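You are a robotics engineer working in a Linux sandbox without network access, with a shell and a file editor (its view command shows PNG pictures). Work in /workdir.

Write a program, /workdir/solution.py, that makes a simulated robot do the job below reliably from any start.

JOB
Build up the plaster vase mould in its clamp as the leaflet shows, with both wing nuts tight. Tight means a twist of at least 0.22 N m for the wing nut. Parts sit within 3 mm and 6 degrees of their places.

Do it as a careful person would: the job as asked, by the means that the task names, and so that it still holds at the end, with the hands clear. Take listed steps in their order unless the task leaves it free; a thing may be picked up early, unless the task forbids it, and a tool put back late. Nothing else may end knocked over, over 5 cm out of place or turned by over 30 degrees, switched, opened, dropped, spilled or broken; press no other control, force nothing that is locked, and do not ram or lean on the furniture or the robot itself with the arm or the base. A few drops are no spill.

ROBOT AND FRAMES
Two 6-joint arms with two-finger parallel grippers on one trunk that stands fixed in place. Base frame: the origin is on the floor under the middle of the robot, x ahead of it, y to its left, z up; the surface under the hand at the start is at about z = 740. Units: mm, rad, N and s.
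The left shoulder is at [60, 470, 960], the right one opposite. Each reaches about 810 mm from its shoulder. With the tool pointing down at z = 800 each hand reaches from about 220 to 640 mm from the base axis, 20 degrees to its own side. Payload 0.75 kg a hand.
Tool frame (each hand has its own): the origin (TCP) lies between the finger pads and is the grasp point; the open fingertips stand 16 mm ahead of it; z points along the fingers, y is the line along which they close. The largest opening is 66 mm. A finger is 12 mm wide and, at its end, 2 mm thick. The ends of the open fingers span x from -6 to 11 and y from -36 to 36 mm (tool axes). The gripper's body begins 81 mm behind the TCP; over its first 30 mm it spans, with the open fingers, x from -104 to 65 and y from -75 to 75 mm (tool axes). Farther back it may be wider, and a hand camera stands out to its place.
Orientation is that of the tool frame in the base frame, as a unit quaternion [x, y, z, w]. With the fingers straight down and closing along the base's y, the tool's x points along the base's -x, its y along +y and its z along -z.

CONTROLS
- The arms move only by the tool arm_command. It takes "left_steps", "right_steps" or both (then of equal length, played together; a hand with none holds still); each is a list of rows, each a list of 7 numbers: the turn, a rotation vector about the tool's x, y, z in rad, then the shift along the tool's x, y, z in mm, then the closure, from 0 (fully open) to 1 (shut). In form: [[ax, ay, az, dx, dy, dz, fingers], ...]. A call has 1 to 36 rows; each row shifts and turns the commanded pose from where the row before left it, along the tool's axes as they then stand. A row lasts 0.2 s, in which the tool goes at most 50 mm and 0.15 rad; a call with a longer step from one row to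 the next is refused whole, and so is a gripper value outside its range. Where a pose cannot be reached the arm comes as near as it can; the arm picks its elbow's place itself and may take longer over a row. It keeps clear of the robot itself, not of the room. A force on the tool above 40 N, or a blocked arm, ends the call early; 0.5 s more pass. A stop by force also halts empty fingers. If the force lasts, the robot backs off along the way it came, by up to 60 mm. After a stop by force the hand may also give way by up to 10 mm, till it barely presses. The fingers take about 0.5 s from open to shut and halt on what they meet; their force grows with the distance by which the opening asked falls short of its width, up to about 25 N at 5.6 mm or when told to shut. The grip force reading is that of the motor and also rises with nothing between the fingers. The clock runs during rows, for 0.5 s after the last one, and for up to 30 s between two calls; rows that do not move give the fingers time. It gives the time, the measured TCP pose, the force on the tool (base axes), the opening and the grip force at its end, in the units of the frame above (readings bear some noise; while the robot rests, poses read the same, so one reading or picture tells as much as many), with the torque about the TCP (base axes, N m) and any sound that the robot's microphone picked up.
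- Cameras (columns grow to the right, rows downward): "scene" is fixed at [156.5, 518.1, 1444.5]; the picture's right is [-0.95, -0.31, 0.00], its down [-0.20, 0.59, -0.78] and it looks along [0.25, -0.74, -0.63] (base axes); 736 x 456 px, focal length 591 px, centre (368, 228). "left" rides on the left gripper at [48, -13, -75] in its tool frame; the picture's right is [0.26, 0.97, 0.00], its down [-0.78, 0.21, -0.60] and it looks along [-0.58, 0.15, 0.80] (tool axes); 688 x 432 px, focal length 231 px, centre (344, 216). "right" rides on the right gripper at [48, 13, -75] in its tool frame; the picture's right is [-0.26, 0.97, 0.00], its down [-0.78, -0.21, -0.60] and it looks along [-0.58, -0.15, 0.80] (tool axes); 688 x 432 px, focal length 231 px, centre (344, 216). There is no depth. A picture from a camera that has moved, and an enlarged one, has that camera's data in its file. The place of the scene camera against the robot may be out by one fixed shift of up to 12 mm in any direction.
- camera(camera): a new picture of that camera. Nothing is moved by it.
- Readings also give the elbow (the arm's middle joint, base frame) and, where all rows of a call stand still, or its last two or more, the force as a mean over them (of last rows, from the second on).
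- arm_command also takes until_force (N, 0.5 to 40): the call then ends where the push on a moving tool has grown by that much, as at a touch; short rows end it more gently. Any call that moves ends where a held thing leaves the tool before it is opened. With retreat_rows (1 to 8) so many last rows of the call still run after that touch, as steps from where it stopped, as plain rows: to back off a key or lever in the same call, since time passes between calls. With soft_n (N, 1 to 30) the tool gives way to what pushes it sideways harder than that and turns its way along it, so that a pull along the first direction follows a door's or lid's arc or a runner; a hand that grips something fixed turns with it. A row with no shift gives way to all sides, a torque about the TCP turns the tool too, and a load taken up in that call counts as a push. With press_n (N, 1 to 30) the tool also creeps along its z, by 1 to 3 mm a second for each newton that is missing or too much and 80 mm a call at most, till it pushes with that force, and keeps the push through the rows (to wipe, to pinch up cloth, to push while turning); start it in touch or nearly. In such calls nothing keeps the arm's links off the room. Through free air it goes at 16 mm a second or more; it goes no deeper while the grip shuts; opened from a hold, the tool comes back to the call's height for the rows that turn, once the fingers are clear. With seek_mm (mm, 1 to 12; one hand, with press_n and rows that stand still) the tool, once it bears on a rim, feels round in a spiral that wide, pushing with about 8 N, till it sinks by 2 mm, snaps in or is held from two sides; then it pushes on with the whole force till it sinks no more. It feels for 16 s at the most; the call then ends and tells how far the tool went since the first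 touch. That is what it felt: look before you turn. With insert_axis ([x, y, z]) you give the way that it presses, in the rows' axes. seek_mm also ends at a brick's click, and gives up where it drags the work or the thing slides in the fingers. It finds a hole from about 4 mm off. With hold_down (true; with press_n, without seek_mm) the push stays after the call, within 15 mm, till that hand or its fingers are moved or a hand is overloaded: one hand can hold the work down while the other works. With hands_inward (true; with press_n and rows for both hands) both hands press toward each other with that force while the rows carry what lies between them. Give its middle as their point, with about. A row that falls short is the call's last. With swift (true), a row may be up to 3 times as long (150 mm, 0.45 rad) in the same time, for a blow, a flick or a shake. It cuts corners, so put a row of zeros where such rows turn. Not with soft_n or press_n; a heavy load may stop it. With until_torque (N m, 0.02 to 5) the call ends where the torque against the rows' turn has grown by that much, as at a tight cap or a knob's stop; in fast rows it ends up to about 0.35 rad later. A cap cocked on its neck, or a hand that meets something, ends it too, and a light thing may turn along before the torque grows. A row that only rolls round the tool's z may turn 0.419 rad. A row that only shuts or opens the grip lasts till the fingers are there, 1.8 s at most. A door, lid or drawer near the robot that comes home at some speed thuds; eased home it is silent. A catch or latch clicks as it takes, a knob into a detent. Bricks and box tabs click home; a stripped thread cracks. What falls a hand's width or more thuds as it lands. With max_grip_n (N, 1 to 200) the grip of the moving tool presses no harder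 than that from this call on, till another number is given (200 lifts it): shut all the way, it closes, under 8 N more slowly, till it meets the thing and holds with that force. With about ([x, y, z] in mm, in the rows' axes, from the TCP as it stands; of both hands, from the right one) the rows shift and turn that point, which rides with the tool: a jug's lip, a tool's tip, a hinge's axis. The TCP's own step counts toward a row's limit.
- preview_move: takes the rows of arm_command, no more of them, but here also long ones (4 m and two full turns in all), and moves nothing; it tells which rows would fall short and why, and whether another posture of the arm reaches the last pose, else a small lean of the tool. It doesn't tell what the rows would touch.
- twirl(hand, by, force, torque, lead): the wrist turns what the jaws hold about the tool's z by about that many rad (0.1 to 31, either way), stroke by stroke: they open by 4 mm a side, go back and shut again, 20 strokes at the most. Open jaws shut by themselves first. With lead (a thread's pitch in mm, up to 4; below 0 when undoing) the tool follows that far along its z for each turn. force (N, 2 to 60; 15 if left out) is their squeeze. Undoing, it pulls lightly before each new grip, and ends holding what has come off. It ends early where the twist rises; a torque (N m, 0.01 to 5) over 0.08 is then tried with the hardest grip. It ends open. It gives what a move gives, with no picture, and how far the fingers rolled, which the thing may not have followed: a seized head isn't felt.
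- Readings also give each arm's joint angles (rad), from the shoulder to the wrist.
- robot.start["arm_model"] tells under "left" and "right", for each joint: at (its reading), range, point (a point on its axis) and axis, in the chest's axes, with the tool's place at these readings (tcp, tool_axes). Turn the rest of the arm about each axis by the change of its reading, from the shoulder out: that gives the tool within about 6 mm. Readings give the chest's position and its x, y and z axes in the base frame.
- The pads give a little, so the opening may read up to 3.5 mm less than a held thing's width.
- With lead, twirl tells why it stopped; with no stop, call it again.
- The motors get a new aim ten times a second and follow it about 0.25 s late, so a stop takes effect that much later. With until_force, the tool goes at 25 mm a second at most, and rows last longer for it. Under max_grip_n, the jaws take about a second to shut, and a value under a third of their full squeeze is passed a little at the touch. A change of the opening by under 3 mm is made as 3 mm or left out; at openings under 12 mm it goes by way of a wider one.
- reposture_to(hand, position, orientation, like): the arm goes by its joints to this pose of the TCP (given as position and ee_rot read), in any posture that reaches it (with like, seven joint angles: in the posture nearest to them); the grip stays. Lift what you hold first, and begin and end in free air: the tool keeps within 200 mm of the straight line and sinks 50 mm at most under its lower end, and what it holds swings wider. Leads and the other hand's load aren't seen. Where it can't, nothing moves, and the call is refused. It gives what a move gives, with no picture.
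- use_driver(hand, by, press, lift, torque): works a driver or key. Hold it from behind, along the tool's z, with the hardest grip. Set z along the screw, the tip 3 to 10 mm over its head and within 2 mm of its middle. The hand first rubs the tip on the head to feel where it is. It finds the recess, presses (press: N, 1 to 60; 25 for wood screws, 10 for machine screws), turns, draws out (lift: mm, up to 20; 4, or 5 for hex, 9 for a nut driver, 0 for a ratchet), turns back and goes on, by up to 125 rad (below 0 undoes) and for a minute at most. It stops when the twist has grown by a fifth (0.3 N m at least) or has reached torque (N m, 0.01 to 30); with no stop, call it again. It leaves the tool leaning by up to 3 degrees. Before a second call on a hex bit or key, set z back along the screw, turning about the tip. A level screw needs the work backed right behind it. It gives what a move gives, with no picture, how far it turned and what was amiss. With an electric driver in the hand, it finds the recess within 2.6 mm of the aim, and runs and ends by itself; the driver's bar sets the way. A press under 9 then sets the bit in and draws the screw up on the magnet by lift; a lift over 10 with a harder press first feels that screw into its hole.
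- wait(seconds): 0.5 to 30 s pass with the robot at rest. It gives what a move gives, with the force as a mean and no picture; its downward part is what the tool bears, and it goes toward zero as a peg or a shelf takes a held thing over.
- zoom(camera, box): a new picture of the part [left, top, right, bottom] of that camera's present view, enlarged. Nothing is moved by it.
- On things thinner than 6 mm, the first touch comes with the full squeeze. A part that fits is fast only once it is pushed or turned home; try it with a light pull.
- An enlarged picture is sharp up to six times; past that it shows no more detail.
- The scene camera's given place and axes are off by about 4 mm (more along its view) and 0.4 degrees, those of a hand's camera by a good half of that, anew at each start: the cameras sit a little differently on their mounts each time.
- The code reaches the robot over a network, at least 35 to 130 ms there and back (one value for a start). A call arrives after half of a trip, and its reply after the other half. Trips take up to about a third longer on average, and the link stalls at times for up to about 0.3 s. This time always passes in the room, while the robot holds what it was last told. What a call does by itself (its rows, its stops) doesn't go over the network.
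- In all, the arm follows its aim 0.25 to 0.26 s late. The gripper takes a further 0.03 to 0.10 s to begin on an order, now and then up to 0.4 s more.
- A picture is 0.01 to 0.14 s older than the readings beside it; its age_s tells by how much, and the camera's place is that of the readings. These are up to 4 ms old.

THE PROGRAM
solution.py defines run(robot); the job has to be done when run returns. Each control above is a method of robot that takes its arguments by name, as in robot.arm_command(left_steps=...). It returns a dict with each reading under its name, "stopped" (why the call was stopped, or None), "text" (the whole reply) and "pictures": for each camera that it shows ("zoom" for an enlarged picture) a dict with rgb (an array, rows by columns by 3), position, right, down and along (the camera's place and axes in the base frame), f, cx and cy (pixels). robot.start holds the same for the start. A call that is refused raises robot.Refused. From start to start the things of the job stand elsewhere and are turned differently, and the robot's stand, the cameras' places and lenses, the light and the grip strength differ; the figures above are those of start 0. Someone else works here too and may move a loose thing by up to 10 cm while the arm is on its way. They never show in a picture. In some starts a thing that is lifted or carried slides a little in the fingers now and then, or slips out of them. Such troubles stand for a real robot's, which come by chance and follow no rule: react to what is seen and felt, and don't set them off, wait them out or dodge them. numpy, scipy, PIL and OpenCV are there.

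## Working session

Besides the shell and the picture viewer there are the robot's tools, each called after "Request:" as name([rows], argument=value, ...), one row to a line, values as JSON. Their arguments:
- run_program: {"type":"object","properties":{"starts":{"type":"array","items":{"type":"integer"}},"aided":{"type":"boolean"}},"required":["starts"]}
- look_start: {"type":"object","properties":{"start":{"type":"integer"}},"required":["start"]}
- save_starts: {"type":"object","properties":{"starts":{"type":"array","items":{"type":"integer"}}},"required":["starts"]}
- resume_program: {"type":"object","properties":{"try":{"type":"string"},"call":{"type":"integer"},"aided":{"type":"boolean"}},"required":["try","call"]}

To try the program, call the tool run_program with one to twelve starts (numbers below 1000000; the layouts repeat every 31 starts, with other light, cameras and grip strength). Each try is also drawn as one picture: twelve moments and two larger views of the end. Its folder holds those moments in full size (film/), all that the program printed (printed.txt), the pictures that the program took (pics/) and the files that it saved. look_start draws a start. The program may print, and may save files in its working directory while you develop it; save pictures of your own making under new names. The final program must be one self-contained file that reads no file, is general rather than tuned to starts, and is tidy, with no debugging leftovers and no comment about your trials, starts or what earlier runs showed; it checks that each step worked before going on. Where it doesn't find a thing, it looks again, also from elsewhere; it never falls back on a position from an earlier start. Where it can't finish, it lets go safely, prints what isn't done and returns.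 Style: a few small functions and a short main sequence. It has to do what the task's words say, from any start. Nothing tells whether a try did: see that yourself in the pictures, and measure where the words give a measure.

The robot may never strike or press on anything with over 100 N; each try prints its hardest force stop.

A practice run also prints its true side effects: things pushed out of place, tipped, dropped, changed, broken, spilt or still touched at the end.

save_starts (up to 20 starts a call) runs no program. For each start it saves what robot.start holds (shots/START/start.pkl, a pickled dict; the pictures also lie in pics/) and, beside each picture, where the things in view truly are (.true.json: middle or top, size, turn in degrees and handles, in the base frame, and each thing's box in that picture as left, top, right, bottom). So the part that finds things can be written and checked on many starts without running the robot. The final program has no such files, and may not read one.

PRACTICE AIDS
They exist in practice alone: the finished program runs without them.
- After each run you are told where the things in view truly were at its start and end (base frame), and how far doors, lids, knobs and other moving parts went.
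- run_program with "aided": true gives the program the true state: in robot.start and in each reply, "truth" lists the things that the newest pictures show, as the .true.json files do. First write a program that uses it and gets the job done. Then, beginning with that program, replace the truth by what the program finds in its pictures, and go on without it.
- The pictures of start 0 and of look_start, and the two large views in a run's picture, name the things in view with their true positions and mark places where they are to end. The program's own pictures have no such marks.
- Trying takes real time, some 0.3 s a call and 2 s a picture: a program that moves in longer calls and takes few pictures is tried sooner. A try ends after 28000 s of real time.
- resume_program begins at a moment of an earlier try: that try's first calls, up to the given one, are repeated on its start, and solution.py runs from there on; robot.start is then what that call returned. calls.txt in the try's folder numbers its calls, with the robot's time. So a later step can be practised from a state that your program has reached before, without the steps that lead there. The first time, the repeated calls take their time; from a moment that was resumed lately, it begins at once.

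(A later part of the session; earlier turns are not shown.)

View /workdir/pics/m.png

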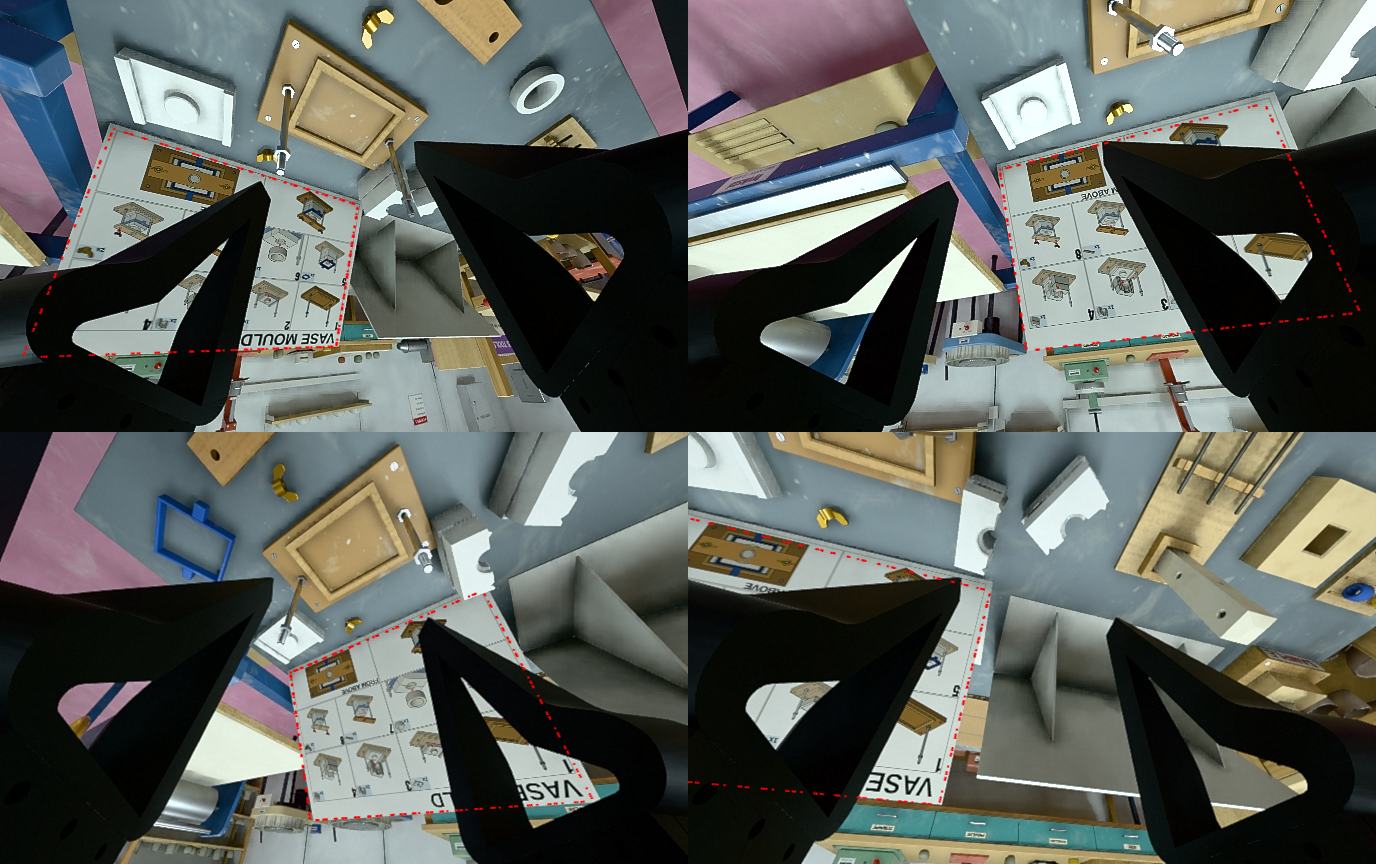

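```bash
cd /workdir && ls && wc -l src/*.py && cat build.sh && cat src/s1*.py src/s2*.py
```

```text
bak
build.sh
dev
pics
runs
shots
solution.py
src
start0
   96 src/s1_geom.py
  219 src/s2_shapes.py
  187 src/s3_arm.py
  119 src/s4_vision.py
  154 src/s5_world.py
   90 src/s6_search.py
  315 src/s7_plan.py
  549 src/s8_skills.py
   98 src/s9_main.py
 1827 total
#!/bin/bash
cd /workdir; cat src/s[0-9]*.py "$@" > solution.py; python3 -c "import ast;ast.parse(open('solution.py').read())"; python3 -m pyflakes solution.py 2>/dev/null | head; wc -l solution.py
"""Builds the plaster vase mould in its clamp and tightens both wing nuts.

Every part has a small edge model. The hand cameras fit these models, and one
filter keeps both the parts' poses and each arm's true kinematics up to date.
Units: mm and rad. Poses are 4 x 4 matrices, or stacks of them.
"""
import collections
import contextlib
import functools
import itertools

import cv2
import numpy as np
from numpy.linalg import inv, norm
from scipy.spatial import ConvexHull
from scipy.spatial.transform import Rotation

TABLE = 740.0
OPEN = 66.0
TIPS = np.array([3.0, 0, 12])
ROD_X, ROD_TOP = 82.0, 162.0
SNUG, TIGHT = .25, .4
X, Y, Z = 0, 1, 2
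PI = np.pi
DEG = PI / 180


class Trouble(Exception):
    """A step did not work."""


class Slid(Trouble):
    """The held thing has moved in the fingers, so that its way has to be planned anew."""


class NoWay(Trouble):
    """No chain of grasps brings a thing to its place."""


# ------------------------------------------------------------------ poses

def shift(x=0.0, y=0.0, z=0.0):
    p = np.stack(np.broadcast_arrays(x, y, z), -1)
    T = np.tile(np.eye(4), p.shape[:-1] + (1, 1))
    T[..., :3, 3] = p
    return T


def turn(axis, angle):
    T = np.tile(np.eye(4), np.shape(angle) + (1, 1))
    i, j = (axis + 1) % 3, (axis + 2) % 3
    T[..., i, i] = T[..., j, j] = np.cos(angle)
    T[..., j, i] = np.sin(angle)
    T[..., i, j] = -T[..., j, i]
    return T


def pose(v):
    """Pose from a shift and a rotation vector."""
    v = np.array(v, float)
    T = shift(v[..., 0], v[..., 1], v[..., 2])
    T[..., :3, :3] = Rotation.from_rotvec(v[..., 3:]).as_matrix()
    return T


def vector(T):
    """Shift and rotation vector of a pose."""
    return np.concatenate([T[..., :3, 3], Rotation.from_matrix(T[..., :3, :3]).as_rotvec()], -1)


def nudge(T, v):
    """T shifted, and turned about its own origin, along the outer axes."""
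    D = pose(v)
    out = D @ T
    out[..., :3, 3] = T[..., :3, 3] + D[..., :3, 3]
    return out


def apply(T, points):
    return points @ np.swapaxes(T[..., :3, :3], -1, -2) + T[..., None, :3, 3]


def line(A, B, step=5.0):
    """Poses along the straight way from A to B, without A."""
    v = np.r_[B[:3, 3] - A[:3, 3], vector(B @ inv(A))[3:]]
    n = int(max(norm(v[:3]), 150 * norm(v[3:])) / step) + 1
    return nudge(A, np.arange(1, n + 1)[:, None] / n * v)


def heading(T):
    return np.arctan2(T[..., 1, 0], T[..., 0, 0])


def wrap(angle, period=2 * PI):
    return (angle + period / 2) % period - period / 2


# ----------------------------------------------------------------- shapes

def rect(x0, x1, y0, y1, z):
    return np.array([[x0, y0, z], [x1, y0, z], [x1, y1, z], [x0, y1, z]], float)


def box(a, b, z):
    return rect(-a, a, -b, b, z)


def ring(r, z, x=0, y=0, n=24):
    a = np.arange(n) * 2 * PI / n
    return np.c_[x + r * np.cos(a), y + r * np.sin(a), np.full(n, z)]


def sample(a, b, step):
    """Points along the segments from a to b, and the segment that each lies on."""
    counts = np.maximum(1, np.round(norm(b - a, axis=1) / step)).astype(int)
    i = np.repeat(np.arange(len(a)), counts)
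    t = np.concatenate([(np.arange(c) + .5) / c for c in counts])
    return a[i] + t[:, None] * (b - a)[i], i


class Shape:
    """Edges for the cameras to match, and convex solids that hide and obstruct."""

    def __init__(self, colour=None, top=np.inf):
        self.colour, self.top = colour, top
        self.edges, self.solids, self.corners, self.wires = [], [], [], []

    def outline(self, points, facing=(0, 0, 1), closed=True):
        """Edges drawn on a face."""
        points = np.array(points, float)
        pairs = list(zip(points, np.roll(points, -1, 0)))
        self.edges += [(a, b, facing, facing, True) for a, b in (pairs if closed else pairs[:-1])]

    def block(self, low, high, edges="", solid=True, hole=False):
        """The solid between two rings. edges names its Low, High and Side edges that show;
        a small letter stands for those that show only in outline."""
        low, high = np.array(low), np.array(high)
        middle = (low.mean(0) + high.mean(0)) / 2
        sides = np.cross(np.roll(low, -1, 0) - low, high - low)
        sides *= np.sign(((low - middle) * sides).sum(1))[:, None] * (-1 if hole else 1)
        up = np.tile(high.mean(0) - middle, (len(low), 1))
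        kinds = {"l": (low, np.roll(low, -1, 0), sides, -up), "h": (high, np.roll(high, -1, 0), sides, up),
                 "s": (low, high, sides, np.roll(sides, 1, 0))}
        for letter in edges:
            self.edges += [(*edge, letter.isupper()) for edge in zip(*kinds[letter.lower()])]
        if solid and not hole:
            corners = np.vstack([low, high])
            planes = np.unique(ConvexHull(corners).equations.round(4), axis=0)
            self.solids.append((planes, corners.min(0), corners.max(0)))
            self.corners.append(corners)
            self.wires += [sample(a, b, 7)[0] for a, b, _, _ in kinds.values()] + [corners]

    def done(self, step=2.0):
        self.wire = np.vstack(self.wires)
        self.low, self.high = self.wire.min(0), self.wire.max(0)
        self.middle = (self.low + self.high) / 2
        self.radius = norm(self.wire - self.middle, axis=1).max()
        if self.edges:
            a, b, one, other, sharp = (np.array(column) for column in zip(*self.edges))
            points, i = sample(a, b, step)
            mixed = np.argsort(np.arange(len(i)) * .618034 % 1)
            i, self.points, self.step = i[mixed], points[mixed], step
            self.edge, self.along = i, ((b - a) / norm(b - a, axis=1)[:, None])[i]
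            self.faces, self.sharp = np.array([one[i], other[i]], float), sharp[i]
        return self

    def lowest(self, T):
        """How far the shape is above the table at poses T."""
        return (T[..., 2, :3] @ np.vstack(self.corners).T).min(-1) + T[..., 2, 3] - TABLE

    def facing(self, eye, which=slice(None)):
        """Which edge points are turned towards an eye, or each of several."""
        one, other = (eye @ F.T > (F * self.points[which]).sum(1) for F in self.faces[:, which])
        return (one != other) | (one & self.sharp[which])

    def hides(self, points, eye, grow=-.15):
        hidden = np.zeros(len(points), bool)
        for planes, _, _ in self.solids:
            a, b = (p @ planes[:, :3].T + planes[:, 3] - grow for p in (points, eye))
            t = a / np.where(a == b, 1e-9, a - b)
            enter = np.where(a > 0, np.where(b > 0, 2, t), 0).max(1)
            hidden |= enter < np.where((a <= 0) & (b > 0), t, 1).min(1)
        return hidden

    def gaps(self, points, limit):
        """For each row of points, about its least distance from the solids, if under limit."""
        gaps = np.full(len(points), float(limit))
        rows, columns = np.nonzero(((points > self.low - limit) & (points < self.high + limit)).all(-1))
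        points = points[rows, columns]
        for planes, low, high in self.solids:
            near = ((points > low - limit) & (points < high + limit)).all(-1)
            np.minimum.at(gaps, rows[near], (points[near] @ planes[:, :3].T + planes[:, 3]).max(1))
        return gaps


def clamp_shape():
    s = Shape("wood", top=18)
    s.block(box(104.6, 61.7, 0), box(104.6, 61.7, 17), "LHS")
    s.block(box(66.9, 50.9, 17), box(66.9, 50.9, 25.2), "LHS")
    s.outline(box(59, 42.8, 25.2))
    for x in (-ROD_X, ROD_X):
        s.block(ring(3.8, 24, x, n=12), ring(3.8, 131.4, x, n=12), "s")
        s.block(ring(3.7, 139, x, n=12), ring(3.7, ROD_TOP - 1.5, x, n=12), "hs")
        for z in (17, 131.4):
            s.block(ring(7.4, z, x, n=6), ring(7.4, z + 6.6, x, n=6), "LHs")
        for y in (-49.1, 49.1):
            s.outline(ring(3.8, 18.3, 92.2 * np.sign(x), y, 12))
    return s.done()


def foot_shape():
    s = Shape("plaster", top=18)
    s.block(box(56.2, 40.2, 0), box(56.2, 40.2, 17.2), "LS")
    s.block(ring(18, 17.2), ring(18, 26.8), "LHs")
    for side in (-1, 1):
        s.block(*(rect(side * x, side * 56.2, -40.2, 40.2, z) for x, z in ((44.4, 17.2), (46.3, 24.4))), "HS")
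        s.outline([[-44.4, side * 40.2, 17.2], [44.4, side * 40.2, 17.2]], closed=False)
    return s.done()


def half_shape():
    s = Shape("plaster")
    levels = [(44, 40, 0), (44, 40, 44.6), (41.1, 37.2, 44.6), (41.1, 37.2, 61.5), (39.2, 35.2, 80)]
    for low, high, edges in ((0, 1, "LS"), (2, 3, "S"), (3, 4, "S")):
        s.block(*(rect(-x, x, 0, y, z) for x, y, z in (levels[low], levels[high])), edges, solid=low == 0)
    for side in (-1, 1):
        s.block(rect(side * 15, side * 40.5, 0, 36.6, 44), rect(side * 15, side * 39.2, 0, 35.2, 80))
    s.block(rect(-15, 15, 15, 36.6, 44), rect(-15, 15, 15, 35.2, 80))
    s.outline(rect(-44, 44, 0, 40, 44.6)[[1, 2, 3, 0]], closed=False)
    s.outline([*rect(-39.2, 39.2, 0, 35.2, 80)[[1, 2, 3, 0]], [-36.5, 0, 80], [-32.5, 4, 80], [-28.5, 0, 80],
               *ring(15, 78.3)[12::-1], [28.8, 0, 80], [32.5, -3.7, 80], [36.2, 0, 80]])
    s.outline([[32.5, -3.7, 0], [32.5, -3.7, 80]], (0, -1, 0), closed=False)
    return s.done()


def band_shape():
    s = Shape("blue")
    s.block(box(45.4, 41.5, .3), box(45.4, 41.5, 15.5), "lhs", solid=False)
    s.block(box(42.5, 38.4, .3), box(41.8, 38, 15.5), "lh", hole=True)
    for side in (-1, 1):
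        for wall in ((-45.4, 45.4, side * 38.4, side * 41.5), (side * 42.5, side * 45.4, -41.5, 41.5)):
            s.block(rect(*wall, .3), rect(*wall, 15.5))
        s.block(*(rect(-6.6, 6.6, 1, 15, side * y)[:, [0, 2, 1]] for y in (40, 60.5)), "hs")
    return s.done()


def collar_shape():
    s = Shape("plaster")
    s.block(ring(27.05, 7.3, n=36), ring(27.05, 28.7, n=36), "LHs")
    s.block(ring(14.5, 0), ring(14.5, 7.3), "ls")
    s.outline(ring(18.8, 28.7))
    return s.done()


def bar_shape():
    s = Shape("wood")
    s.block(box(100, 23, 0), box(100, 23, 13.7), "LHS")
    for r, x in ((4.6, -ROD_X), (13.7, 0), (4.6, ROD_X)):
        s.outline(ring(r, 13.7, x))
        s.outline(ring(r, 0, x), (0, 0, -1))
    return s.done()


def nut_shape():
    s = Shape("brass")
    s.block(ring(8.45, 0), ring(8.45, 11), "lhs")
    s.outline(ring(4.3, 11, n=12))
    s.outline(ring(4.3, 0, n=12), (0, 0, -1))
    wing = (7.5, 3), (17.3, 8.3), (19.1, 18.1), (17.6, 20.6), (12.3, 20.3), (7.25, 11.6)
    for side in (-1, 1):
        s.block(*([[side * x, y, z] for x, z in wing] for y in (-1.8, 1.8)), "lhs")
    return s.done(1.0)


@functools.lru_cache(64)
def finger_shape(opening):
    """The fingers in their tool frame."""
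    s = Shape()
    levels = [(-1.7, 8, 0, 1.8, 16.44), (-16.1, 16.1, 4, 19.9, -24), (-23.5, 19, 4.5, 25, -36),
              (-29, 28, 5.5, 26.5, -46), (-29, 28, 5.5, 26.5, -56), (-20, 20, 3, 26.5, -76)]
    for side in (-1, 1):
        rings = [rect(x0, x1, side * (opening / 2 + y0), side * (opening / 2 + y1), z) for x0, x1, y0, y1, z in levels]
        for k in range(len(rings) - 1):
            s.block(rings[k], rings[k + 1], "" if k else "ls")
    return s.done(1.0)


def body_shape():
    """The gripper's body, its camera and the wrist in the tool frame, with a margin."""
    s = Shape()
    for x0, x1, y, z0, z1 in ((-28, 33, 79, -77, -105), (-48, 48, 45, -97, -245),
                              (-110, -45, 27, -93, -155), (40, 71, 33, -65, -112)):
        s.block(rect(x0, x1, -y, y, z0), rect(x0, x1, -y, y, z1))
    return s.done()


def leaflet_shape():
    s = Shape()
    s.block(rect(0, 250, -210, 210, 0), rect(134, 250, -210, 210, 265))
    s.outline([[0, -210, 0], [0, 210, 0], [134, 210, 265], [134, -210, 265]], (-2, 0, 1))
    s.wires = s.corners
    return s.done()


def fence_shape():
    """Room kept free round the work, measured from the clamp along the base's axes: the second leaflet,
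    the other tools on the left and the slab roller on the right."""
    s = Shape()
    s.block(rect(260, 400, 165, 600, 0), rect(165, 400, 165, 600, 275))
    for *ground, height in ((-110, 260, 320, 600, 35), (38, 72, 363, 397, 189),
                            (39, 74, -700, -266, 102), (60, 400, -700, -360, 140)):
        s.block(rect(*ground, 0), rect(*ground, height))
    s.wires = s.corners
    return s.done()
```

```bash
cd /workdir && cat src/s3*.py src/s4*.py
```

```text
# ------------------------------------------------------------------- arms

class Arm:
    """One arm: its kinematics, what is known of their errors, and its motion."""

    SPREAD = np.r_[[.05] * 6, [.05] * 4, [4] * 3, [.008] * 3, 1.8, 1.8, 4, [.005] * 3, [1] * 3, [.004] * 3]
    ZERO, FLEX, BASE, MOUNT, DRIFT = slice(0, 6), slice(6, 10), slice(10, 16), slice(16, 22), slice(22, 28)
    SAG, PLAY = np.array([0, -.008, 0, 0, 0, 0]), np.array([.003, .019, .005, .004, .004, .003])

    def __init__(self, robot, side):
        self.robot, self.side, self.sign, self.view = robot, side, 1 if side == "left" else -1, None
        start, model = robot.start, robot.start["arm_model"][side]
        shoulder, elbow, wrist = np.array(model["point"])[[1, 3, 5]]
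        self.base = shift(*(shoulder + start["chest position"]))
        self.links = norm(elbow - shoulder), norm(wrist - elbow), norm(model["tcp"] - wrist)
        self.error = np.zeros(len(self.SPREAD))
        self.read(start)
        joints = [0, 1, 3, 4, 5, 6]
        zero = (self.q - np.array(start[side + "_joint angles"])[joints]) * [0, 1, 1, 0, 0, 0]
        self.low, self.high = np.array(model["range"])[joints].T + zero + [[.07], [-.07]]
        self.low[[2, 4]] = .3, .3
        self.aim, self.closure, self.held, self.grasp = self.q.copy(), 0.0, None, None
        self.sag, self.way = self.SAG, np.zeros(6)
        self.lens = inv(self.forward(self.q)) @ camera_pose(start["pictures"][side])

    def frames(self, q):
        """Frames of the shoulder, elbow, forearm, wrist and tool at joint angles q."""
        q = np.moveaxis(q, -1, 0)
        shoulder = self.base @ turn(Z, q[0]) @ turn(Y, q[1])
        elbow = shoulder @ shift(z=self.links[0]) @ turn(Y, q[2])
        forearm = elbow @ shift(z=self.links[1]) @ turn(Z, q[3])
        wrist = forearm @ turn(Y, q[4])
        return shoulder, elbow, forearm, wrist, wrist @ turn(Z, q[5]) @ shift(z=self.links[2])

    def forward(self, q):
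        return self.frames(q)[-1]

    def inverse(self, T):
        a, b, hand = self.links
        x, y, z = np.moveaxis(T[..., :3, 3] - hand * T[..., :3, 2] - self.base[:3, 3], -1, 0)
        bend = np.arccos(np.clip((x * x + y * y + z * z - a * a - b * b) / (2 * a * b), -1, 1))
        pan = np.arctan2(y, x)
        lift = np.arctan2(np.hypot(x, y), z) - np.arctan2(b * np.sin(bend), a + b * np.cos(bend))
        W = turn(Y, -lift - bend) @ turn(Z, -pan) @ T
        return np.stack([pan, lift, bend, np.arctan2(W[..., 1, 2], W[..., 0, 2]),
                         np.arccos(np.clip(W[..., 2, 2], -1, 1)), np.arctan2(W[..., 2, 1], -W[..., 2, 0])], -1)

    def slack(self, q, error):
        """How far the joints truly stand from their readings: wrong zeros and bending under weight."""
        frames = self.frames(q)
        weight = frames[-1][..., :3, 3] - 120 * frames[-1][..., :3, 2]
        lever = [(np.cross(weight - F[..., :3, 3], [0, 0, -1]) * F[..., :3, axis]).sum(-1)
                 for F, axis in zip(frames, (Y, Y, Z, Y))]
        out = error[..., self.ZERO] + 0 * q
        out[..., 1:5] += error[..., self.FLEX] * np.stack(lever, -1) / 500
        return out

    def footing(self, error):
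        return self.base @ pose(error[..., self.BASE]) @ inv(self.base)

    def tool(self, q=None, error=None):
        """True pose of the tool at readings q."""
        q, error = self.q if q is None else q, self.error if error is None else error
        return self.footing(error) @ self.forward(q + self.slack(q, error)) @ pose(error[..., self.DRIFT])

    def joints(self, T):
        """Readings at which the tool truly stands at T, and whether the arm can go there."""
        true = self.inverse(inv(self.footing(self.error)) @ T @ inv(pose(self.error[self.DRIFT])))
        q = true - self.slack(true - self.slack(true, self.error), self.error)
        return q, ((q > self.low) & (q < self.high)).all(-1) & (true[..., 2] > .1)

    def read(self, reply):
        T = shift(*reply[self.side + "_position"])
        T[:3, :3] = Rotation.from_quat(reply[self.side + "_ee_rot"]).as_matrix()
        self.reply, self.q = reply, self.inverse(T)
        self.width, self.twist = reply[self.side + "_gripper_width"], -T[:3, 2] @ reply[self.side + "_ft_torque"]

    def rows(self, aim):
        """Rows that take the joints' aim to a new one."""
        limit = .4 if np.allclose(aim[:5], self.aim[:5], atol=1e-9) else .14
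        for count in itertools.count(2):
            T = self.forward(np.linspace(self.aim, aim, count))
            steps = vector(inv(T[:-1]) @ T[1:]).round(7)
            if norm(steps[:, :3], axis=1).max() < 45 and norm(steps[:, 3:], axis=1).max() < limit:
                self.aim = np.array(aim)
                return [[*v[3:], *v[:3], self.closure] for v in steps.tolist()]

    def send(self, aims, **options):
        """Plays joint aims as rows. Returns why it was stopped, or None."""
        rows = [row for aim in aims for row in self.rows(aim)]
        for i in range(0, len(rows), 36):
            self.read(self.robot.arm_command(**{self.side + "_steps": rows[i:i + 36]}, **options))
            if self.reply["stopped"]:
                self.aim = self.q.copy()
                return self.reply["stopped"]
        return None

    def lag(self):
        """How far the joints rest from their aim, beyond their friction."""
        return self.aim - self.q - self.PLAY * self.way

    def settle(self, share):
        """Learns the sag in free air. Too large a lag means that the robot has changed the aim itself."""
        self.sag = self.sag + share * (self.lag() - self.sag)
        if (abs(self.lag() - self.SAG) > [.02, .045, .03, .025, .025, .025]).any():
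            self.aim, self.sag = self.aim - self.lag() + self.SAG, self.SAG

    def follow(self, path, touching=False, **options):
        """Drives the joints along a path, aiming past it by their friction and sag."""
        aims = []
        for step, q in zip(np.diff([self.q, *path], axis=0), path):
            self.way = np.clip(self.way + step / .002, -1, 1)
            aims.append(q + self.sag + self.PLAY * self.way)
        stopped = self.send([*aims, aims[-1]], **options)
        if stopped and not options:
            raise Trouble(f"the {self.side} arm was stopped: {stopped}")
        if not stopped and not touching:
            self.settle(.6)
        return stopped

    def move(self, *poses, step=8.0, **options):
        """Goes straight from pose to pose."""
        poses = [self.tool(), *poses]
        path, possible = self.joints(np.concatenate([line(A, B, step) for A, B in zip(poses, poses[1:])]))
        if abs(np.diff([self.q, *path], axis=0)).max() > 1 or not np.isfinite(path).all():
            raise Trouble(f"the {self.side} arm cannot go straight there")
        return self.follow(np.clip(path, self.low - [.03, .03, .03, .03, .1, .03], self.high + .03), **options)

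    def offset(self, T, point, q=None):
        """The shift of a point of the tool, and the turn, that would bring the tool to T."""
        now = self.tool(q)
        return np.concatenate([(apply(T, point[None]) - apply(now, point[None]))[..., 0, :],
                               vector(T @ inv(now))[..., 3:]], -1)

    def trim(self, T, point, within, tries=8):
        """Corrects the pose until each part of its offset lies within the given bounds.
        The joints move by jerks, so the finer ones do most of it."""
        jerk = np.array([.003, .006, .013, .006, .009, .005])
        for _ in range(tries):
            miss = self.offset(T, point) / within
            if abs(miss).max() < 1 or abs(self.lag() - self.sag).max() > .035:
                break
            J = (miss - self.offset(T, point, self.q + 1e-4 * np.eye(6)) / within).T / 1e-4
            choices = []
            for used in itertools.product((0, 1), repeat=6):
                K = J * used
                step = np.linalg.solve(K.T @ K + 200 * np.eye(6), K.T @ miss)
                left = ((miss - K @ step) ** 2).sum() + ((K * jerk) ** 2).sum() / 12 + 200 * step @ step
                choices.append((left, used, step))
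            step = min(choices[1:])[2]
            step *= min(1, .04 / abs(step).max())
            way = np.where(abs(step) > 1e-6, np.sign(step), self.way)
            aim = self.aim + step + self.PLAY * (way - self.way)
            self.way = way
            if self.send([aim, aim]):
                raise Trouble(f"the {self.side} arm was stopped: {self.reply['stopped']}")
        return abs(self.offset(T, point) / within).max() < 1

    def raised(self, q, up):
        """Joints q with the hand raised by the shoulder alone, which moves it without sideways jerks."""
        return q - np.multiply.outer(up, np.eye(6)[1]) / norm((self.forward(q) - self.base)[:2, 3])

    def sink(self, depth):
        """Lowers the hand by the shoulder alone, till it has gone that deep or bears lightly on something."""
        floor = self.tool()[2, 3] - depth
        self.follow(self.raised(self.q, -np.linspace(0, depth, int(abs(depth) / 2) + 2)[1:]), touching=True)
        for _ in range(2):
            if self.tool()[2, 3] > floor + 1.5:
                self.send(self.raised(self.aim, [-1.5, -3, -3]))

    def roll(self, by, **options):
        """Turns the last joint alone, slowly. Returns why it was stopped, or None."""
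        turns = np.linspace(0, by, int(abs(by) / .13) + 2)[1:]
        self.way[5] = np.sign(by)
        return self.send(self.aim + np.outer([*turns, by], np.eye(6)[5]), **options)

    def grip(self, opening, force=200):
        self.closure = float(np.clip(1 - opening / OPEN, 0, 1))
        self.send([self.aim] * 3, max_grip_n=force)


def camera_pose(picture):
    T = shift(*picture["position"])
    T[:3, :3] = Rotation.from_matrix(np.transpose([picture[k] for k in ("right", "down", "along")])).as_matrix()
    return T


# ----------------------------------------------------------------- vision

class View:
    """One picture, prepared for matching edges."""

    def __init__(self, picture):
        self.f, self.centre = picture["f"], np.array([picture["cx"], picture["cy"]]) - .5
        self.rgb = cv2.GaussianBlur(np.asarray(picture["rgb"], np.float32), (0, 0), .7) + 4
        self.image = 16 * np.sqrt(self.rgb)
        self.size = np.array(self.rgb.shape[1::-1])
        smooth = cv2.GaussianBlur(self.image, (0, 0), .8).clip(0, 255).astype(np.uint8)
        gx, gy = (cv2.Sobel(smooth, cv2.CV_32F, *d) for d in ((1, 0), (0, 1)))
        slope = np.arctan2(2 * (gx * gy).sum(2), (gx * gx - gy * gy).sum(2)) / 2 + PI / 2
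        edge = cv2.Canny(smooth, 16, 28, L2gradient=True) > 0
        self.distance = np.array([cv2.distanceTransform(
            np.uint8(~(edge & (abs(wrap(slope - k * PI / 8, PI)) < .3))), cv2.DIST_L2, 3) for k in range(8)])

    def project(self, points):
        return self.f * points[..., :2] / np.maximum(points[..., 2:], 1) + self.centre

    def inside(self, pixels):
        return ((pixels > 3) & (pixels < self.size - 4)).all(-1)

    def index(self, pixels):
        return tuple(np.moveaxis(np.clip(pixels + .5, 0, self.size - 1).astype(int), -1, 0)[::-1])

    def trace(self, shape, M, which):
        """Pixels of some edge points of a shape at camera poses M, and the edges' directions there."""
        pixels = self.project(apply(M, shape.points[which]))
        return pixels, self.project(apply(M, shape.points[which] + shape.along[which])) - pixels

    def closeness(self, shape, M, which, blur):
        """For each pose and edge point: from 0 to 1, how near an edge of the same direction lies."""
        pixels, along = self.trace(shape, M, which)
        slope = np.round(np.arctan2(along[..., 1], along[..., 0]) * 8 / PI).astype(int) % 8
        return self.inside(pixels) / (1 + (self.distance[(slope, *self.index(pixels))] / blur) ** 2)

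    def match(self, shape, M, which, reach):
        """For each edge point: how many pixels off the nearest clear edge lies, how clear it is,
        and how that offset changes as the shape moves."""
        pixels, along = self.trace(shape, M, which)
        spacing = norm(along, axis=1) + 1e-9
        along /= spacing[:, None]
        normal = along[:, ::-1] * [1, -1]
        k = np.arange(-reach - 1.5, reach + 1.6, .5)
        across = pixels[:, None] + k[:, None] * normal[:, None]
        profile = sum(cv2.remap(self.image, np.float32(across + s * along[:, None]), None, cv2.INTER_LINEAR,
                                borderMode=cv2.BORDER_REPLICATE) for s in (-1.5, 0, 1.5)) / 3
        step = norm(profile[:, 2:] - profile[:, :-2], axis=2) / 3 ** .5
        before, here, after, k = step[:, :-2], step[:, 1:-1], step[:, 2:], k[2:-2]
        merit = (here >= after) * (here > before) * (here > 2) * np.sqrt(np.minimum(here, 25))
        merit = merit * np.exp(-.5 * (k / (.6 * reach)) ** 2)
        best = np.arange(len(pixels)), merit.argmax(1)
        a, b, c = before[best], here[best], after[best]
        offset = k[best[1]] + .5 * np.clip(.5 * (a - c) / np.minimum(a - 2 * b + c, -1e-6), -1, 1)
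        weight = (merit[best] > 0) * np.sqrt(np.minimum(b, 12) / 12) * np.minimum(1, spacing * shape.step / 4)
        P = apply(M, shape.points[which])
        pull = np.c_[normal, -(normal * P[:, :2]).sum(1) / P[:, 2]] * self.f / P[:, 2:] @ M[:3, :3]
        return offset, weight, np.c_[pull, np.cross(shape.points[which], pull)]


def visible(view, shape, M, blockers):
    """Edge points of a shape that the picture shows. blockers are (shape, camera pose, margin)."""
    points = apply(M, shape.points)
    which = np.flatnonzero(shape.facing(inv(M)[:3, 3]) & (points[:, 2] > 20) & view.inside(view.project(points)))
    for other, N, margin in [(shape, M, -.15), *blockers]:
        back = inv(N)
        which = which[~other.hides(apply(back, points[which]), back[:3, 3], margin)]
    return which


def climb(view, shape, M, root, which):
    """Coarse search among the poses M @ pose(root @ u), with u of unit spread. Returns the best u."""
    random, best = np.random.default_rng(0), np.zeros((1, 6))
    pixels = view.trace(shape, M @ pose(np.vstack([np.zeros(6), root.T])), which[:60])[0]
    spread = np.sqrt(((pixels[1:] - pixels[0]) ** 2).sum((0, 2)).mean())
    width = 1.0
    while spread * width > 1.5:
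        count = int(np.clip(150 * spread * width, 300, 4000))
        u = np.vstack([best, best[random.integers(len(best), size=count)] + width * random.normal(size=(count, 6))])
        score = view.closeness(shape, M @ pose(u @ root.T), which[:120], 1 + spread * width / 5).mean(1)
        best = u[np.argsort(.004 * (u * u).sum(1) - score)[:12]]
        width /= 2
    return best[0]


def normal_equations(offset, weight, J, edge):
    """Least squares for matched edge points, of which those on one edge share part of their error."""
    A, shared = np.c_[J, offset], weight * (np.unique(edge)[:, None] == edge)
    N = A.T * weight @ A - (shared @ A).T / (shared.sum(1) + .25 ** -2) @ (shared @ A)
    return N[:6, :6], N[:6, 6]


Fit = collections.namedtuple("Fit", "H b support evidence")


def fit(view, shape, M, covariance, blockers, first_blockers):
    """Fits a shape, thought to lie at camera pose M. Gives the information matrix and vector for its
    offset from M and the share of its edges found; or None if it is out of sight."""
    which = visible(view, shape, M, first_blockers)
    if len(which) < 25:
        return None
    root = np.linalg.cholesky(covariance + 1e-12 * np.eye(6))
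    u = climb(view, shape, M, root, which)
    for reach in (4, 3, 2.5, 2, 2):
        found = M @ pose(root @ u)
        if reach in (4, 2.5):
            which = visible(view, shape, found, blockers)
            if len(which) < 25:
                return None
        offset, weight, J = view.match(shape, found, which, reach)
        support = np.mean((weight > 0) & (abs(offset) < 1.2))
        H, b = normal_equations(offset, weight / (1 + (offset / (.35 * reach)) ** 2) ** 2 / .5 ** 2, J, shape.edge[which])
        b = b + H @ root @ u
        u = np.linalg.solve(root.T @ H @ root + np.eye(6), root.T @ b)
    trust = inv(np.eye(6) + H * np.repeat([.15, .0015], 3) ** 2)
    return Fit(trust @ H, trust @ b, support, (support - .5) * len(which))
```

```bash
cd /workdir && cat src/s5*.py src/s6*.py
```

```text
# ------------------------------------------------------------------ world

LYING = shift(z=8.45) @ turn(X, PI / 2)
NUT_RESTS = [LYING, np.eye(4), LYING @ turn(Z, .36), LYING @ turn(Z, -.36),
             shift(y=-11) @ turn(X, .6) @ shift(y=11) @ LYING]


class Thing:
    """A part. Its pose is in the base frame, or in its holder's tool frame; None while it is lost.
    rests are the ways it can lie on the table; until it is disturbed it lies in the first."""

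    def __init__(self, name, shape, rests=(np.eye(4),)):
        self.name, self.shape, self.rests = name, shape, rests
        self.pose = self.holder = self.slot = self.seat = None
        self.support, self.relays, self.placed, self.disturbed = 0.0, 0, False, False

    def on_table(self, spread):
        """Spread of its pose where it lies loose."""
        rolls = self.disturbed and len(self.rests) > 1
        return [spread, spread, .6, 2, 2, spread + 12, 12] if rolls else [spread, spread, .2, .2, .2, spread]


class World:
    """What is known of the arms and the things, with one covariance for all of it."""

    def __init__(self, robot):
        self.robot = robot
        self.arms = [Arm(robot, side) for side in ("right", "left")]
        self.clamp, self.foot = Thing("clamp", clamp_shape()), Thing("foot piece", foot_shape())
        self.halves = [Thing("mould half", half_shape()) for _ in range(2)]
        self.band, self.collar = Thing("band", band_shape()), Thing("collar", collar_shape())
        self.bar = Thing("bar", bar_shape())
        self.nuts = [Thing("wing nut", nut_shape(), NUT_RESTS) for _ in range(2)]
        self.things = [self.clamp, self.bar, self.band, self.foot, *self.halves, self.collar, *self.nuts]
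        self.fingers = Thing("fingers", None)
        start = 0
        for item in [*self.arms, *self.things, self.fingers]:
            item.slot = np.arange(start, start + (len(Arm.SPREAD) if item in self.arms else 6))
            start += len(item.slot)
        self.covariance = np.diag(np.r_[Arm.SPREAD, Arm.SPREAD, np.zeros(start - 2 * len(Arm.SPREAD))] ** 2)
        self.leaflet = shift(135, -55)
        self.last = {arm: arm.tool() for arm in self.arms}

    def put(self, thing, T, spread, holder=None):
        """Takes a thing to be at T, give or take spread: mm along and degrees about the outer axes,
        and perhaps degrees about its own z."""
        thing.pose, thing.holder = T, holder
        self.covariance[thing.slot, :] = self.covariance[:, thing.slot] = 0
        self.loosen(thing, spread)

    def loosen(self, thing, spread, axis=None):
        """Allows for a thing having moved; one that is held turns about the fingertips. axis stands in for its z."""
        axes = np.vstack([np.diag(np.repeat([1, DEG], 3)), np.r_[0, 0, 0, thing.pose[:3, 2] if axis is None else axis] * DEG])
        root = np.array(spread)[:, None] * axes[:len(spread)]
        if thing.holder:
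            root[3:, :3] = np.cross(root[3:, 3:], thing.pose[:3, 3] - TIPS)
        self.covariance[np.ix_(thing.slot, thing.slot)] += root.T @ root

    def where(self, thing):
        return thing.holder.tool() @ thing.pose if thing.holder else thing.pose

    def camera(self, arm):
        return arm.tool() @ arm.lens @ pose(arm.error[Arm.MOUNT])

    def other(self, arm):
        return self.arms[arm is self.arms[0]]

    def relative(self, arm, thing):
        """A thing's pose before an arm's camera, and how it changes with the filter's state."""
        slots = np.r_[self.arms[0].slot, self.arms[1].slot, thing.slot]
        steps = 1e-5 * np.eye(len(slots) + 1, len(slots), -1)
        error = {a: a.error + steps[:, a.slot] for a in self.arms}
        T = nudge(thing.pose, steps[:, -6:])
        if thing.holder:
            T = thing.holder.tool(error=error[thing.holder]) @ T
        M = inv(arm.tool(error=error[arm]) @ arm.lens @ pose(error[arm][:, Arm.MOUNT])) @ T
        G = np.zeros((6, len(self.covariance)))
        G[:, slots] = vector(inv(M[0]) @ M[1:]).T / 1e-5
        return M[0], G

    def blockers(self, arm, but=None):
        back = inv(self.camera(arm))
        found = [(t.shape, back @ self.where(t), .5) for t in self.things if t.pose is not None and t is not but]
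        hands = [a for a in self.arms if (a.held or a is arm) and not (but is self.fingers and a is but.holder)]
        return [(finger_shape(a.width), back @ a.tool(), 1.5) for a in hands] + found

    def compare(self, arm, thing, anew=False):
        """Fits one thing in an arm's last picture; None if it is out of sight. anew also tries it
        as if nothing but the fingers hid it, for it may lie elsewhere than thought."""
        M, G = self.relative(arm, thing)
        blockers = self.blockers(arm, thing)
        fits = [fit(arm.view, thing.shape, M, G @ self.covariance @ G.T, blockers, first)
                for first in (blockers, blockers[:1])[:1 + anew]]
        return max(filter(None, fits), key=lambda found: found.evidence, default=None), G

    def measure(self, arm, thing, anew=False):
        """Learns from a thing in an arm's last picture. Returns whether it is there; None if it is out of sight."""
        found, G = self.compare(arm, thing, anew)
        thing.support = found.support if found else 0.0
        if thing.support > .5:
            self.learn(G, found.H, found.b)
        return found and found.support > .5

    def choose(self, arm, thing, guesses):
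        """Takes that one of some (pose, spread, bonus) which an arm's last picture bears out best.
        Returns whether the thing is clearly there."""
        def merit(guess):
            self.put(thing, *guess[:2])
            found = self.compare(arm, thing)[0]
            return guess[2] - np.log(1.05 - found.support) if found else -np.inf

        self.put(thing, *max(guesses, key=merit)[:2])
        self.measure(arm, thing)
        return thing.support > .6

    def learn(self, G, H, b):
        P = self.covariance
        gain = P @ G.T @ inv(np.eye(6) + H @ G @ P @ G.T)
        P = P - gain @ H @ G @ P
        self.covariance, change = (P + P.T) / 2, gain @ b
        for other in self.arms:
            other.error += change[other.slot]
        for other in self.things:
            if other.pose is not None:
                other.pose = nudge(other.pose, change[other.slot])

    def moved(self, arm):
        """Lets the local part of an arm's error fade with the way since its last picture."""
        v = vector(inv(self.last[arm]) @ arm.tool())
        keep, slot = np.exp(-.05 - (norm(v[:3]) + 150 * norm(v[3:])) / 200), arm.slot[Arm.DRIFT]
        arm.error[Arm.DRIFT] *= keep
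        self.covariance[slot, :] *= keep
        self.covariance[:, slot] *= keep
        self.covariance[slot, slot] += (1 - keep ** 2) * Arm.SPREAD[Arm.DRIFT] ** 2
        self.last[arm] = arm.tool()

    def doubt(self, arm):
        """Allows for an arm standing farther from its place than usual."""
        slot = arm.slot[Arm.DRIFT]
        self.covariance[slot, slot] += (3 * Arm.SPREAD[Arm.DRIFT]) ** 2

    def see(self, arm, anew=None):
        """Measures all that should be in an arm's last picture, nearest first. Returns which things were there."""
        other, eye = self.other(arm), self.camera(arm)
        if other.held:
            self.doubt(other)
        for hand in [arm] * (not arm.held) + [other] * bool(other.held):
            self.fingers.shape = finger_shape(hand.width)
            self.put(self.fingers, np.eye(4), [.1, .1, .1, .05, .05, .05], hand)
            self.measure(arm, self.fingers)
        known = sorted((t for t in self.things if t.pose is not None), key=lambda t: norm((self.where(t) - eye)[:3, 3]))
        return {thing: self.measure(arm, thing, thing is anew) for thing in known}


# ----------------------------------------------------------------- search

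class Shot:
    """A picture with its camera's pose, split by colour for searching."""

    def __init__(self, world, arm, zone):
        view = self.view = arm.view
        self.back = inv(world.camera(arm))
        self.anchor = None if world.clamp.pose is None else self.back @ world.clamp.pose
        self.open = ~self.cover(finger_shape(arm.width), self.back @ arm.tool())
        table = view.project(apply(self.back, lattice(zone, 10, TABLE)))
        table = view.index(table[view.inside(table) & self.open[view.index(table)]])
        level = np.median(view.rgb[table], 0) if len(table[0]) else view.rgb.mean((0, 1))
        r, g, b = np.moveaxis(np.log(view.rgb / level), 2, 0)
        warm, green = r - b, g - (r + b) / 2
        self.colours = {"blue": warm < -.5, "wood": (abs(warm - .62) < .33) & (green < .13),
                        "brass": (warm > .5) & (green > .14), "plaster": (r + g + b > .6) & (abs(warm) < .22)}

    def cover(self, shape, M):
        mask = silhouette([self.view.project(apply(M, corners)) for corners in shape.corners], self.view.size[::-1])
        return cv2.dilate(mask, np.ones((5, 5))) > 0

    def focus(self, world, colour):
        """Prepares a search for a colour, leaving out the known things that have it."""
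        if self.anchor is not None:
            self.back = self.anchor @ inv(world.clamp.pose)
        self.free = self.open.copy()
        for thing in world.things:
            if thing.shape.colour == colour and thing.pose is not None and not thing.holder:
                self.free &= ~self.cover(thing.shape, self.back @ thing.pose)
        self.mask = self.colours[colour] & self.free
        self.near = cv2.dilate(np.uint8(self.mask), np.ones((7, 7))) > 0

    def votes(self, shape, T, count, blur):
        """For each pose: how many of some edge points find an edge of the right colour, and how many could."""
        M, which = self.back @ T, slice(count)
        eyes = -np.einsum("kji,kj->ki", M[:, :3, :3], M[:, :3, 3])
        pixels = self.view.project(apply(M, shape.points[which]))
        index = self.view.index(pixels)
        shown = shape.facing(eyes, which) & self.view.inside(pixels) & self.free[index]
        found = self.view.closeness(shape, M, which, blur) * (.4 + .6 * self.near[index])
        return np.array([(found * shown).sum(1), shown.sum(1)])


def silhouette(solids, size):
    mask = np.zeros(size, np.uint8)
    for pixels in solids:
        cv2.fillConvexPoly(mask, cv2.convexHull(np.int32(pixels.clip(-9999, 9999).round())), 1)
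    return mask


def lattice(zone, step, z):
    (x0, y0), (x1, y1) = zone
    x, y = np.mgrid[x0:x1:step, y0:y1:step]
    return np.c_[x.ravel(), y.ravel(), np.full(x.size, z)]


def likely_places(shape, rest, shots, zone):
    """Poses on the table at which the pictures show a patch of a thing's colour and outline."""
    centre, step = apply(rest, shape.middle[None])[0], np.clip(shape.radius / 10, 3, 7)
    points = lattice(zone, step, TABLE + min(apply(rest, shape.wire)[:, 2].max(), shape.top))
    coloured, shown = np.zeros((2, len(points)))
    for shot in shots:
        pixels = shot.view.project(apply(shot.back, points))
        inside, index = shot.view.inside(pixels), shot.view.index(pixels)
        coloured, shown = coloured + (inside & shot.mask[index]), shown + (inside & shot.free[index])
    share = (coloured / (shown + .3)).reshape(len(np.unique(points[:, 0])), -1)
    yaws = np.linspace(0, 2 * PI, int(max(24, shape.radius / 1.8)), endpoint=False)
    turned, n = turn(Z, yaws) @ shift(*-centre[:2]) @ rest, int(1.3 * shape.radius / step)
    stamps = [silhouette([apply(T, c)[:, 1::-1] / step + n for c in shape.corners], (2 * n + 1,) * 2) for T in turned]
    match = np.array([cv2.filter2D(share, -1, s - s.mean(), borderType=cv2.BORDER_CONSTANT) for s in stamps])
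    yaw, place = np.divmod(np.argsort(-match, None)[:6000], len(points))
    return shift(*points[place, :2].T, TABLE) @ turned[yaw]


def search(world, thing, shots, zone):
    """The pose on the table that explains the pictures best, and its score from 0 to 1."""
    shape, random = thing.shape, np.random.default_rng(0)
    for shot in shots:
        shot.focus(world, shape.colour)
    T = np.concatenate([likely_places(shape, rest, shots, zone) for rest in thing.rests[:None if thing.disturbed else 1]])
    for count, blur, keep, step in ((60, 3, 150, 3), (100, 2, 40, 1.5), (200, 1.5, 10, .8), (400, 1.2, 1, 0)):
        found, shown = sum(shot.votes(shape, T, count, blur) for shot in shots)
        score = found / (shown + .06 * count)
        best = np.argsort(-score)[:keep]
        steps = random.normal(size=(16 * len(best), 6)) * step * [1, 1, 0, 0, 0, 1.5 / shape.radius]
        T = np.concatenate([T[best], nudge(np.repeat(T[best], 16, 0), steps)])
    return T[0], score.max()
```

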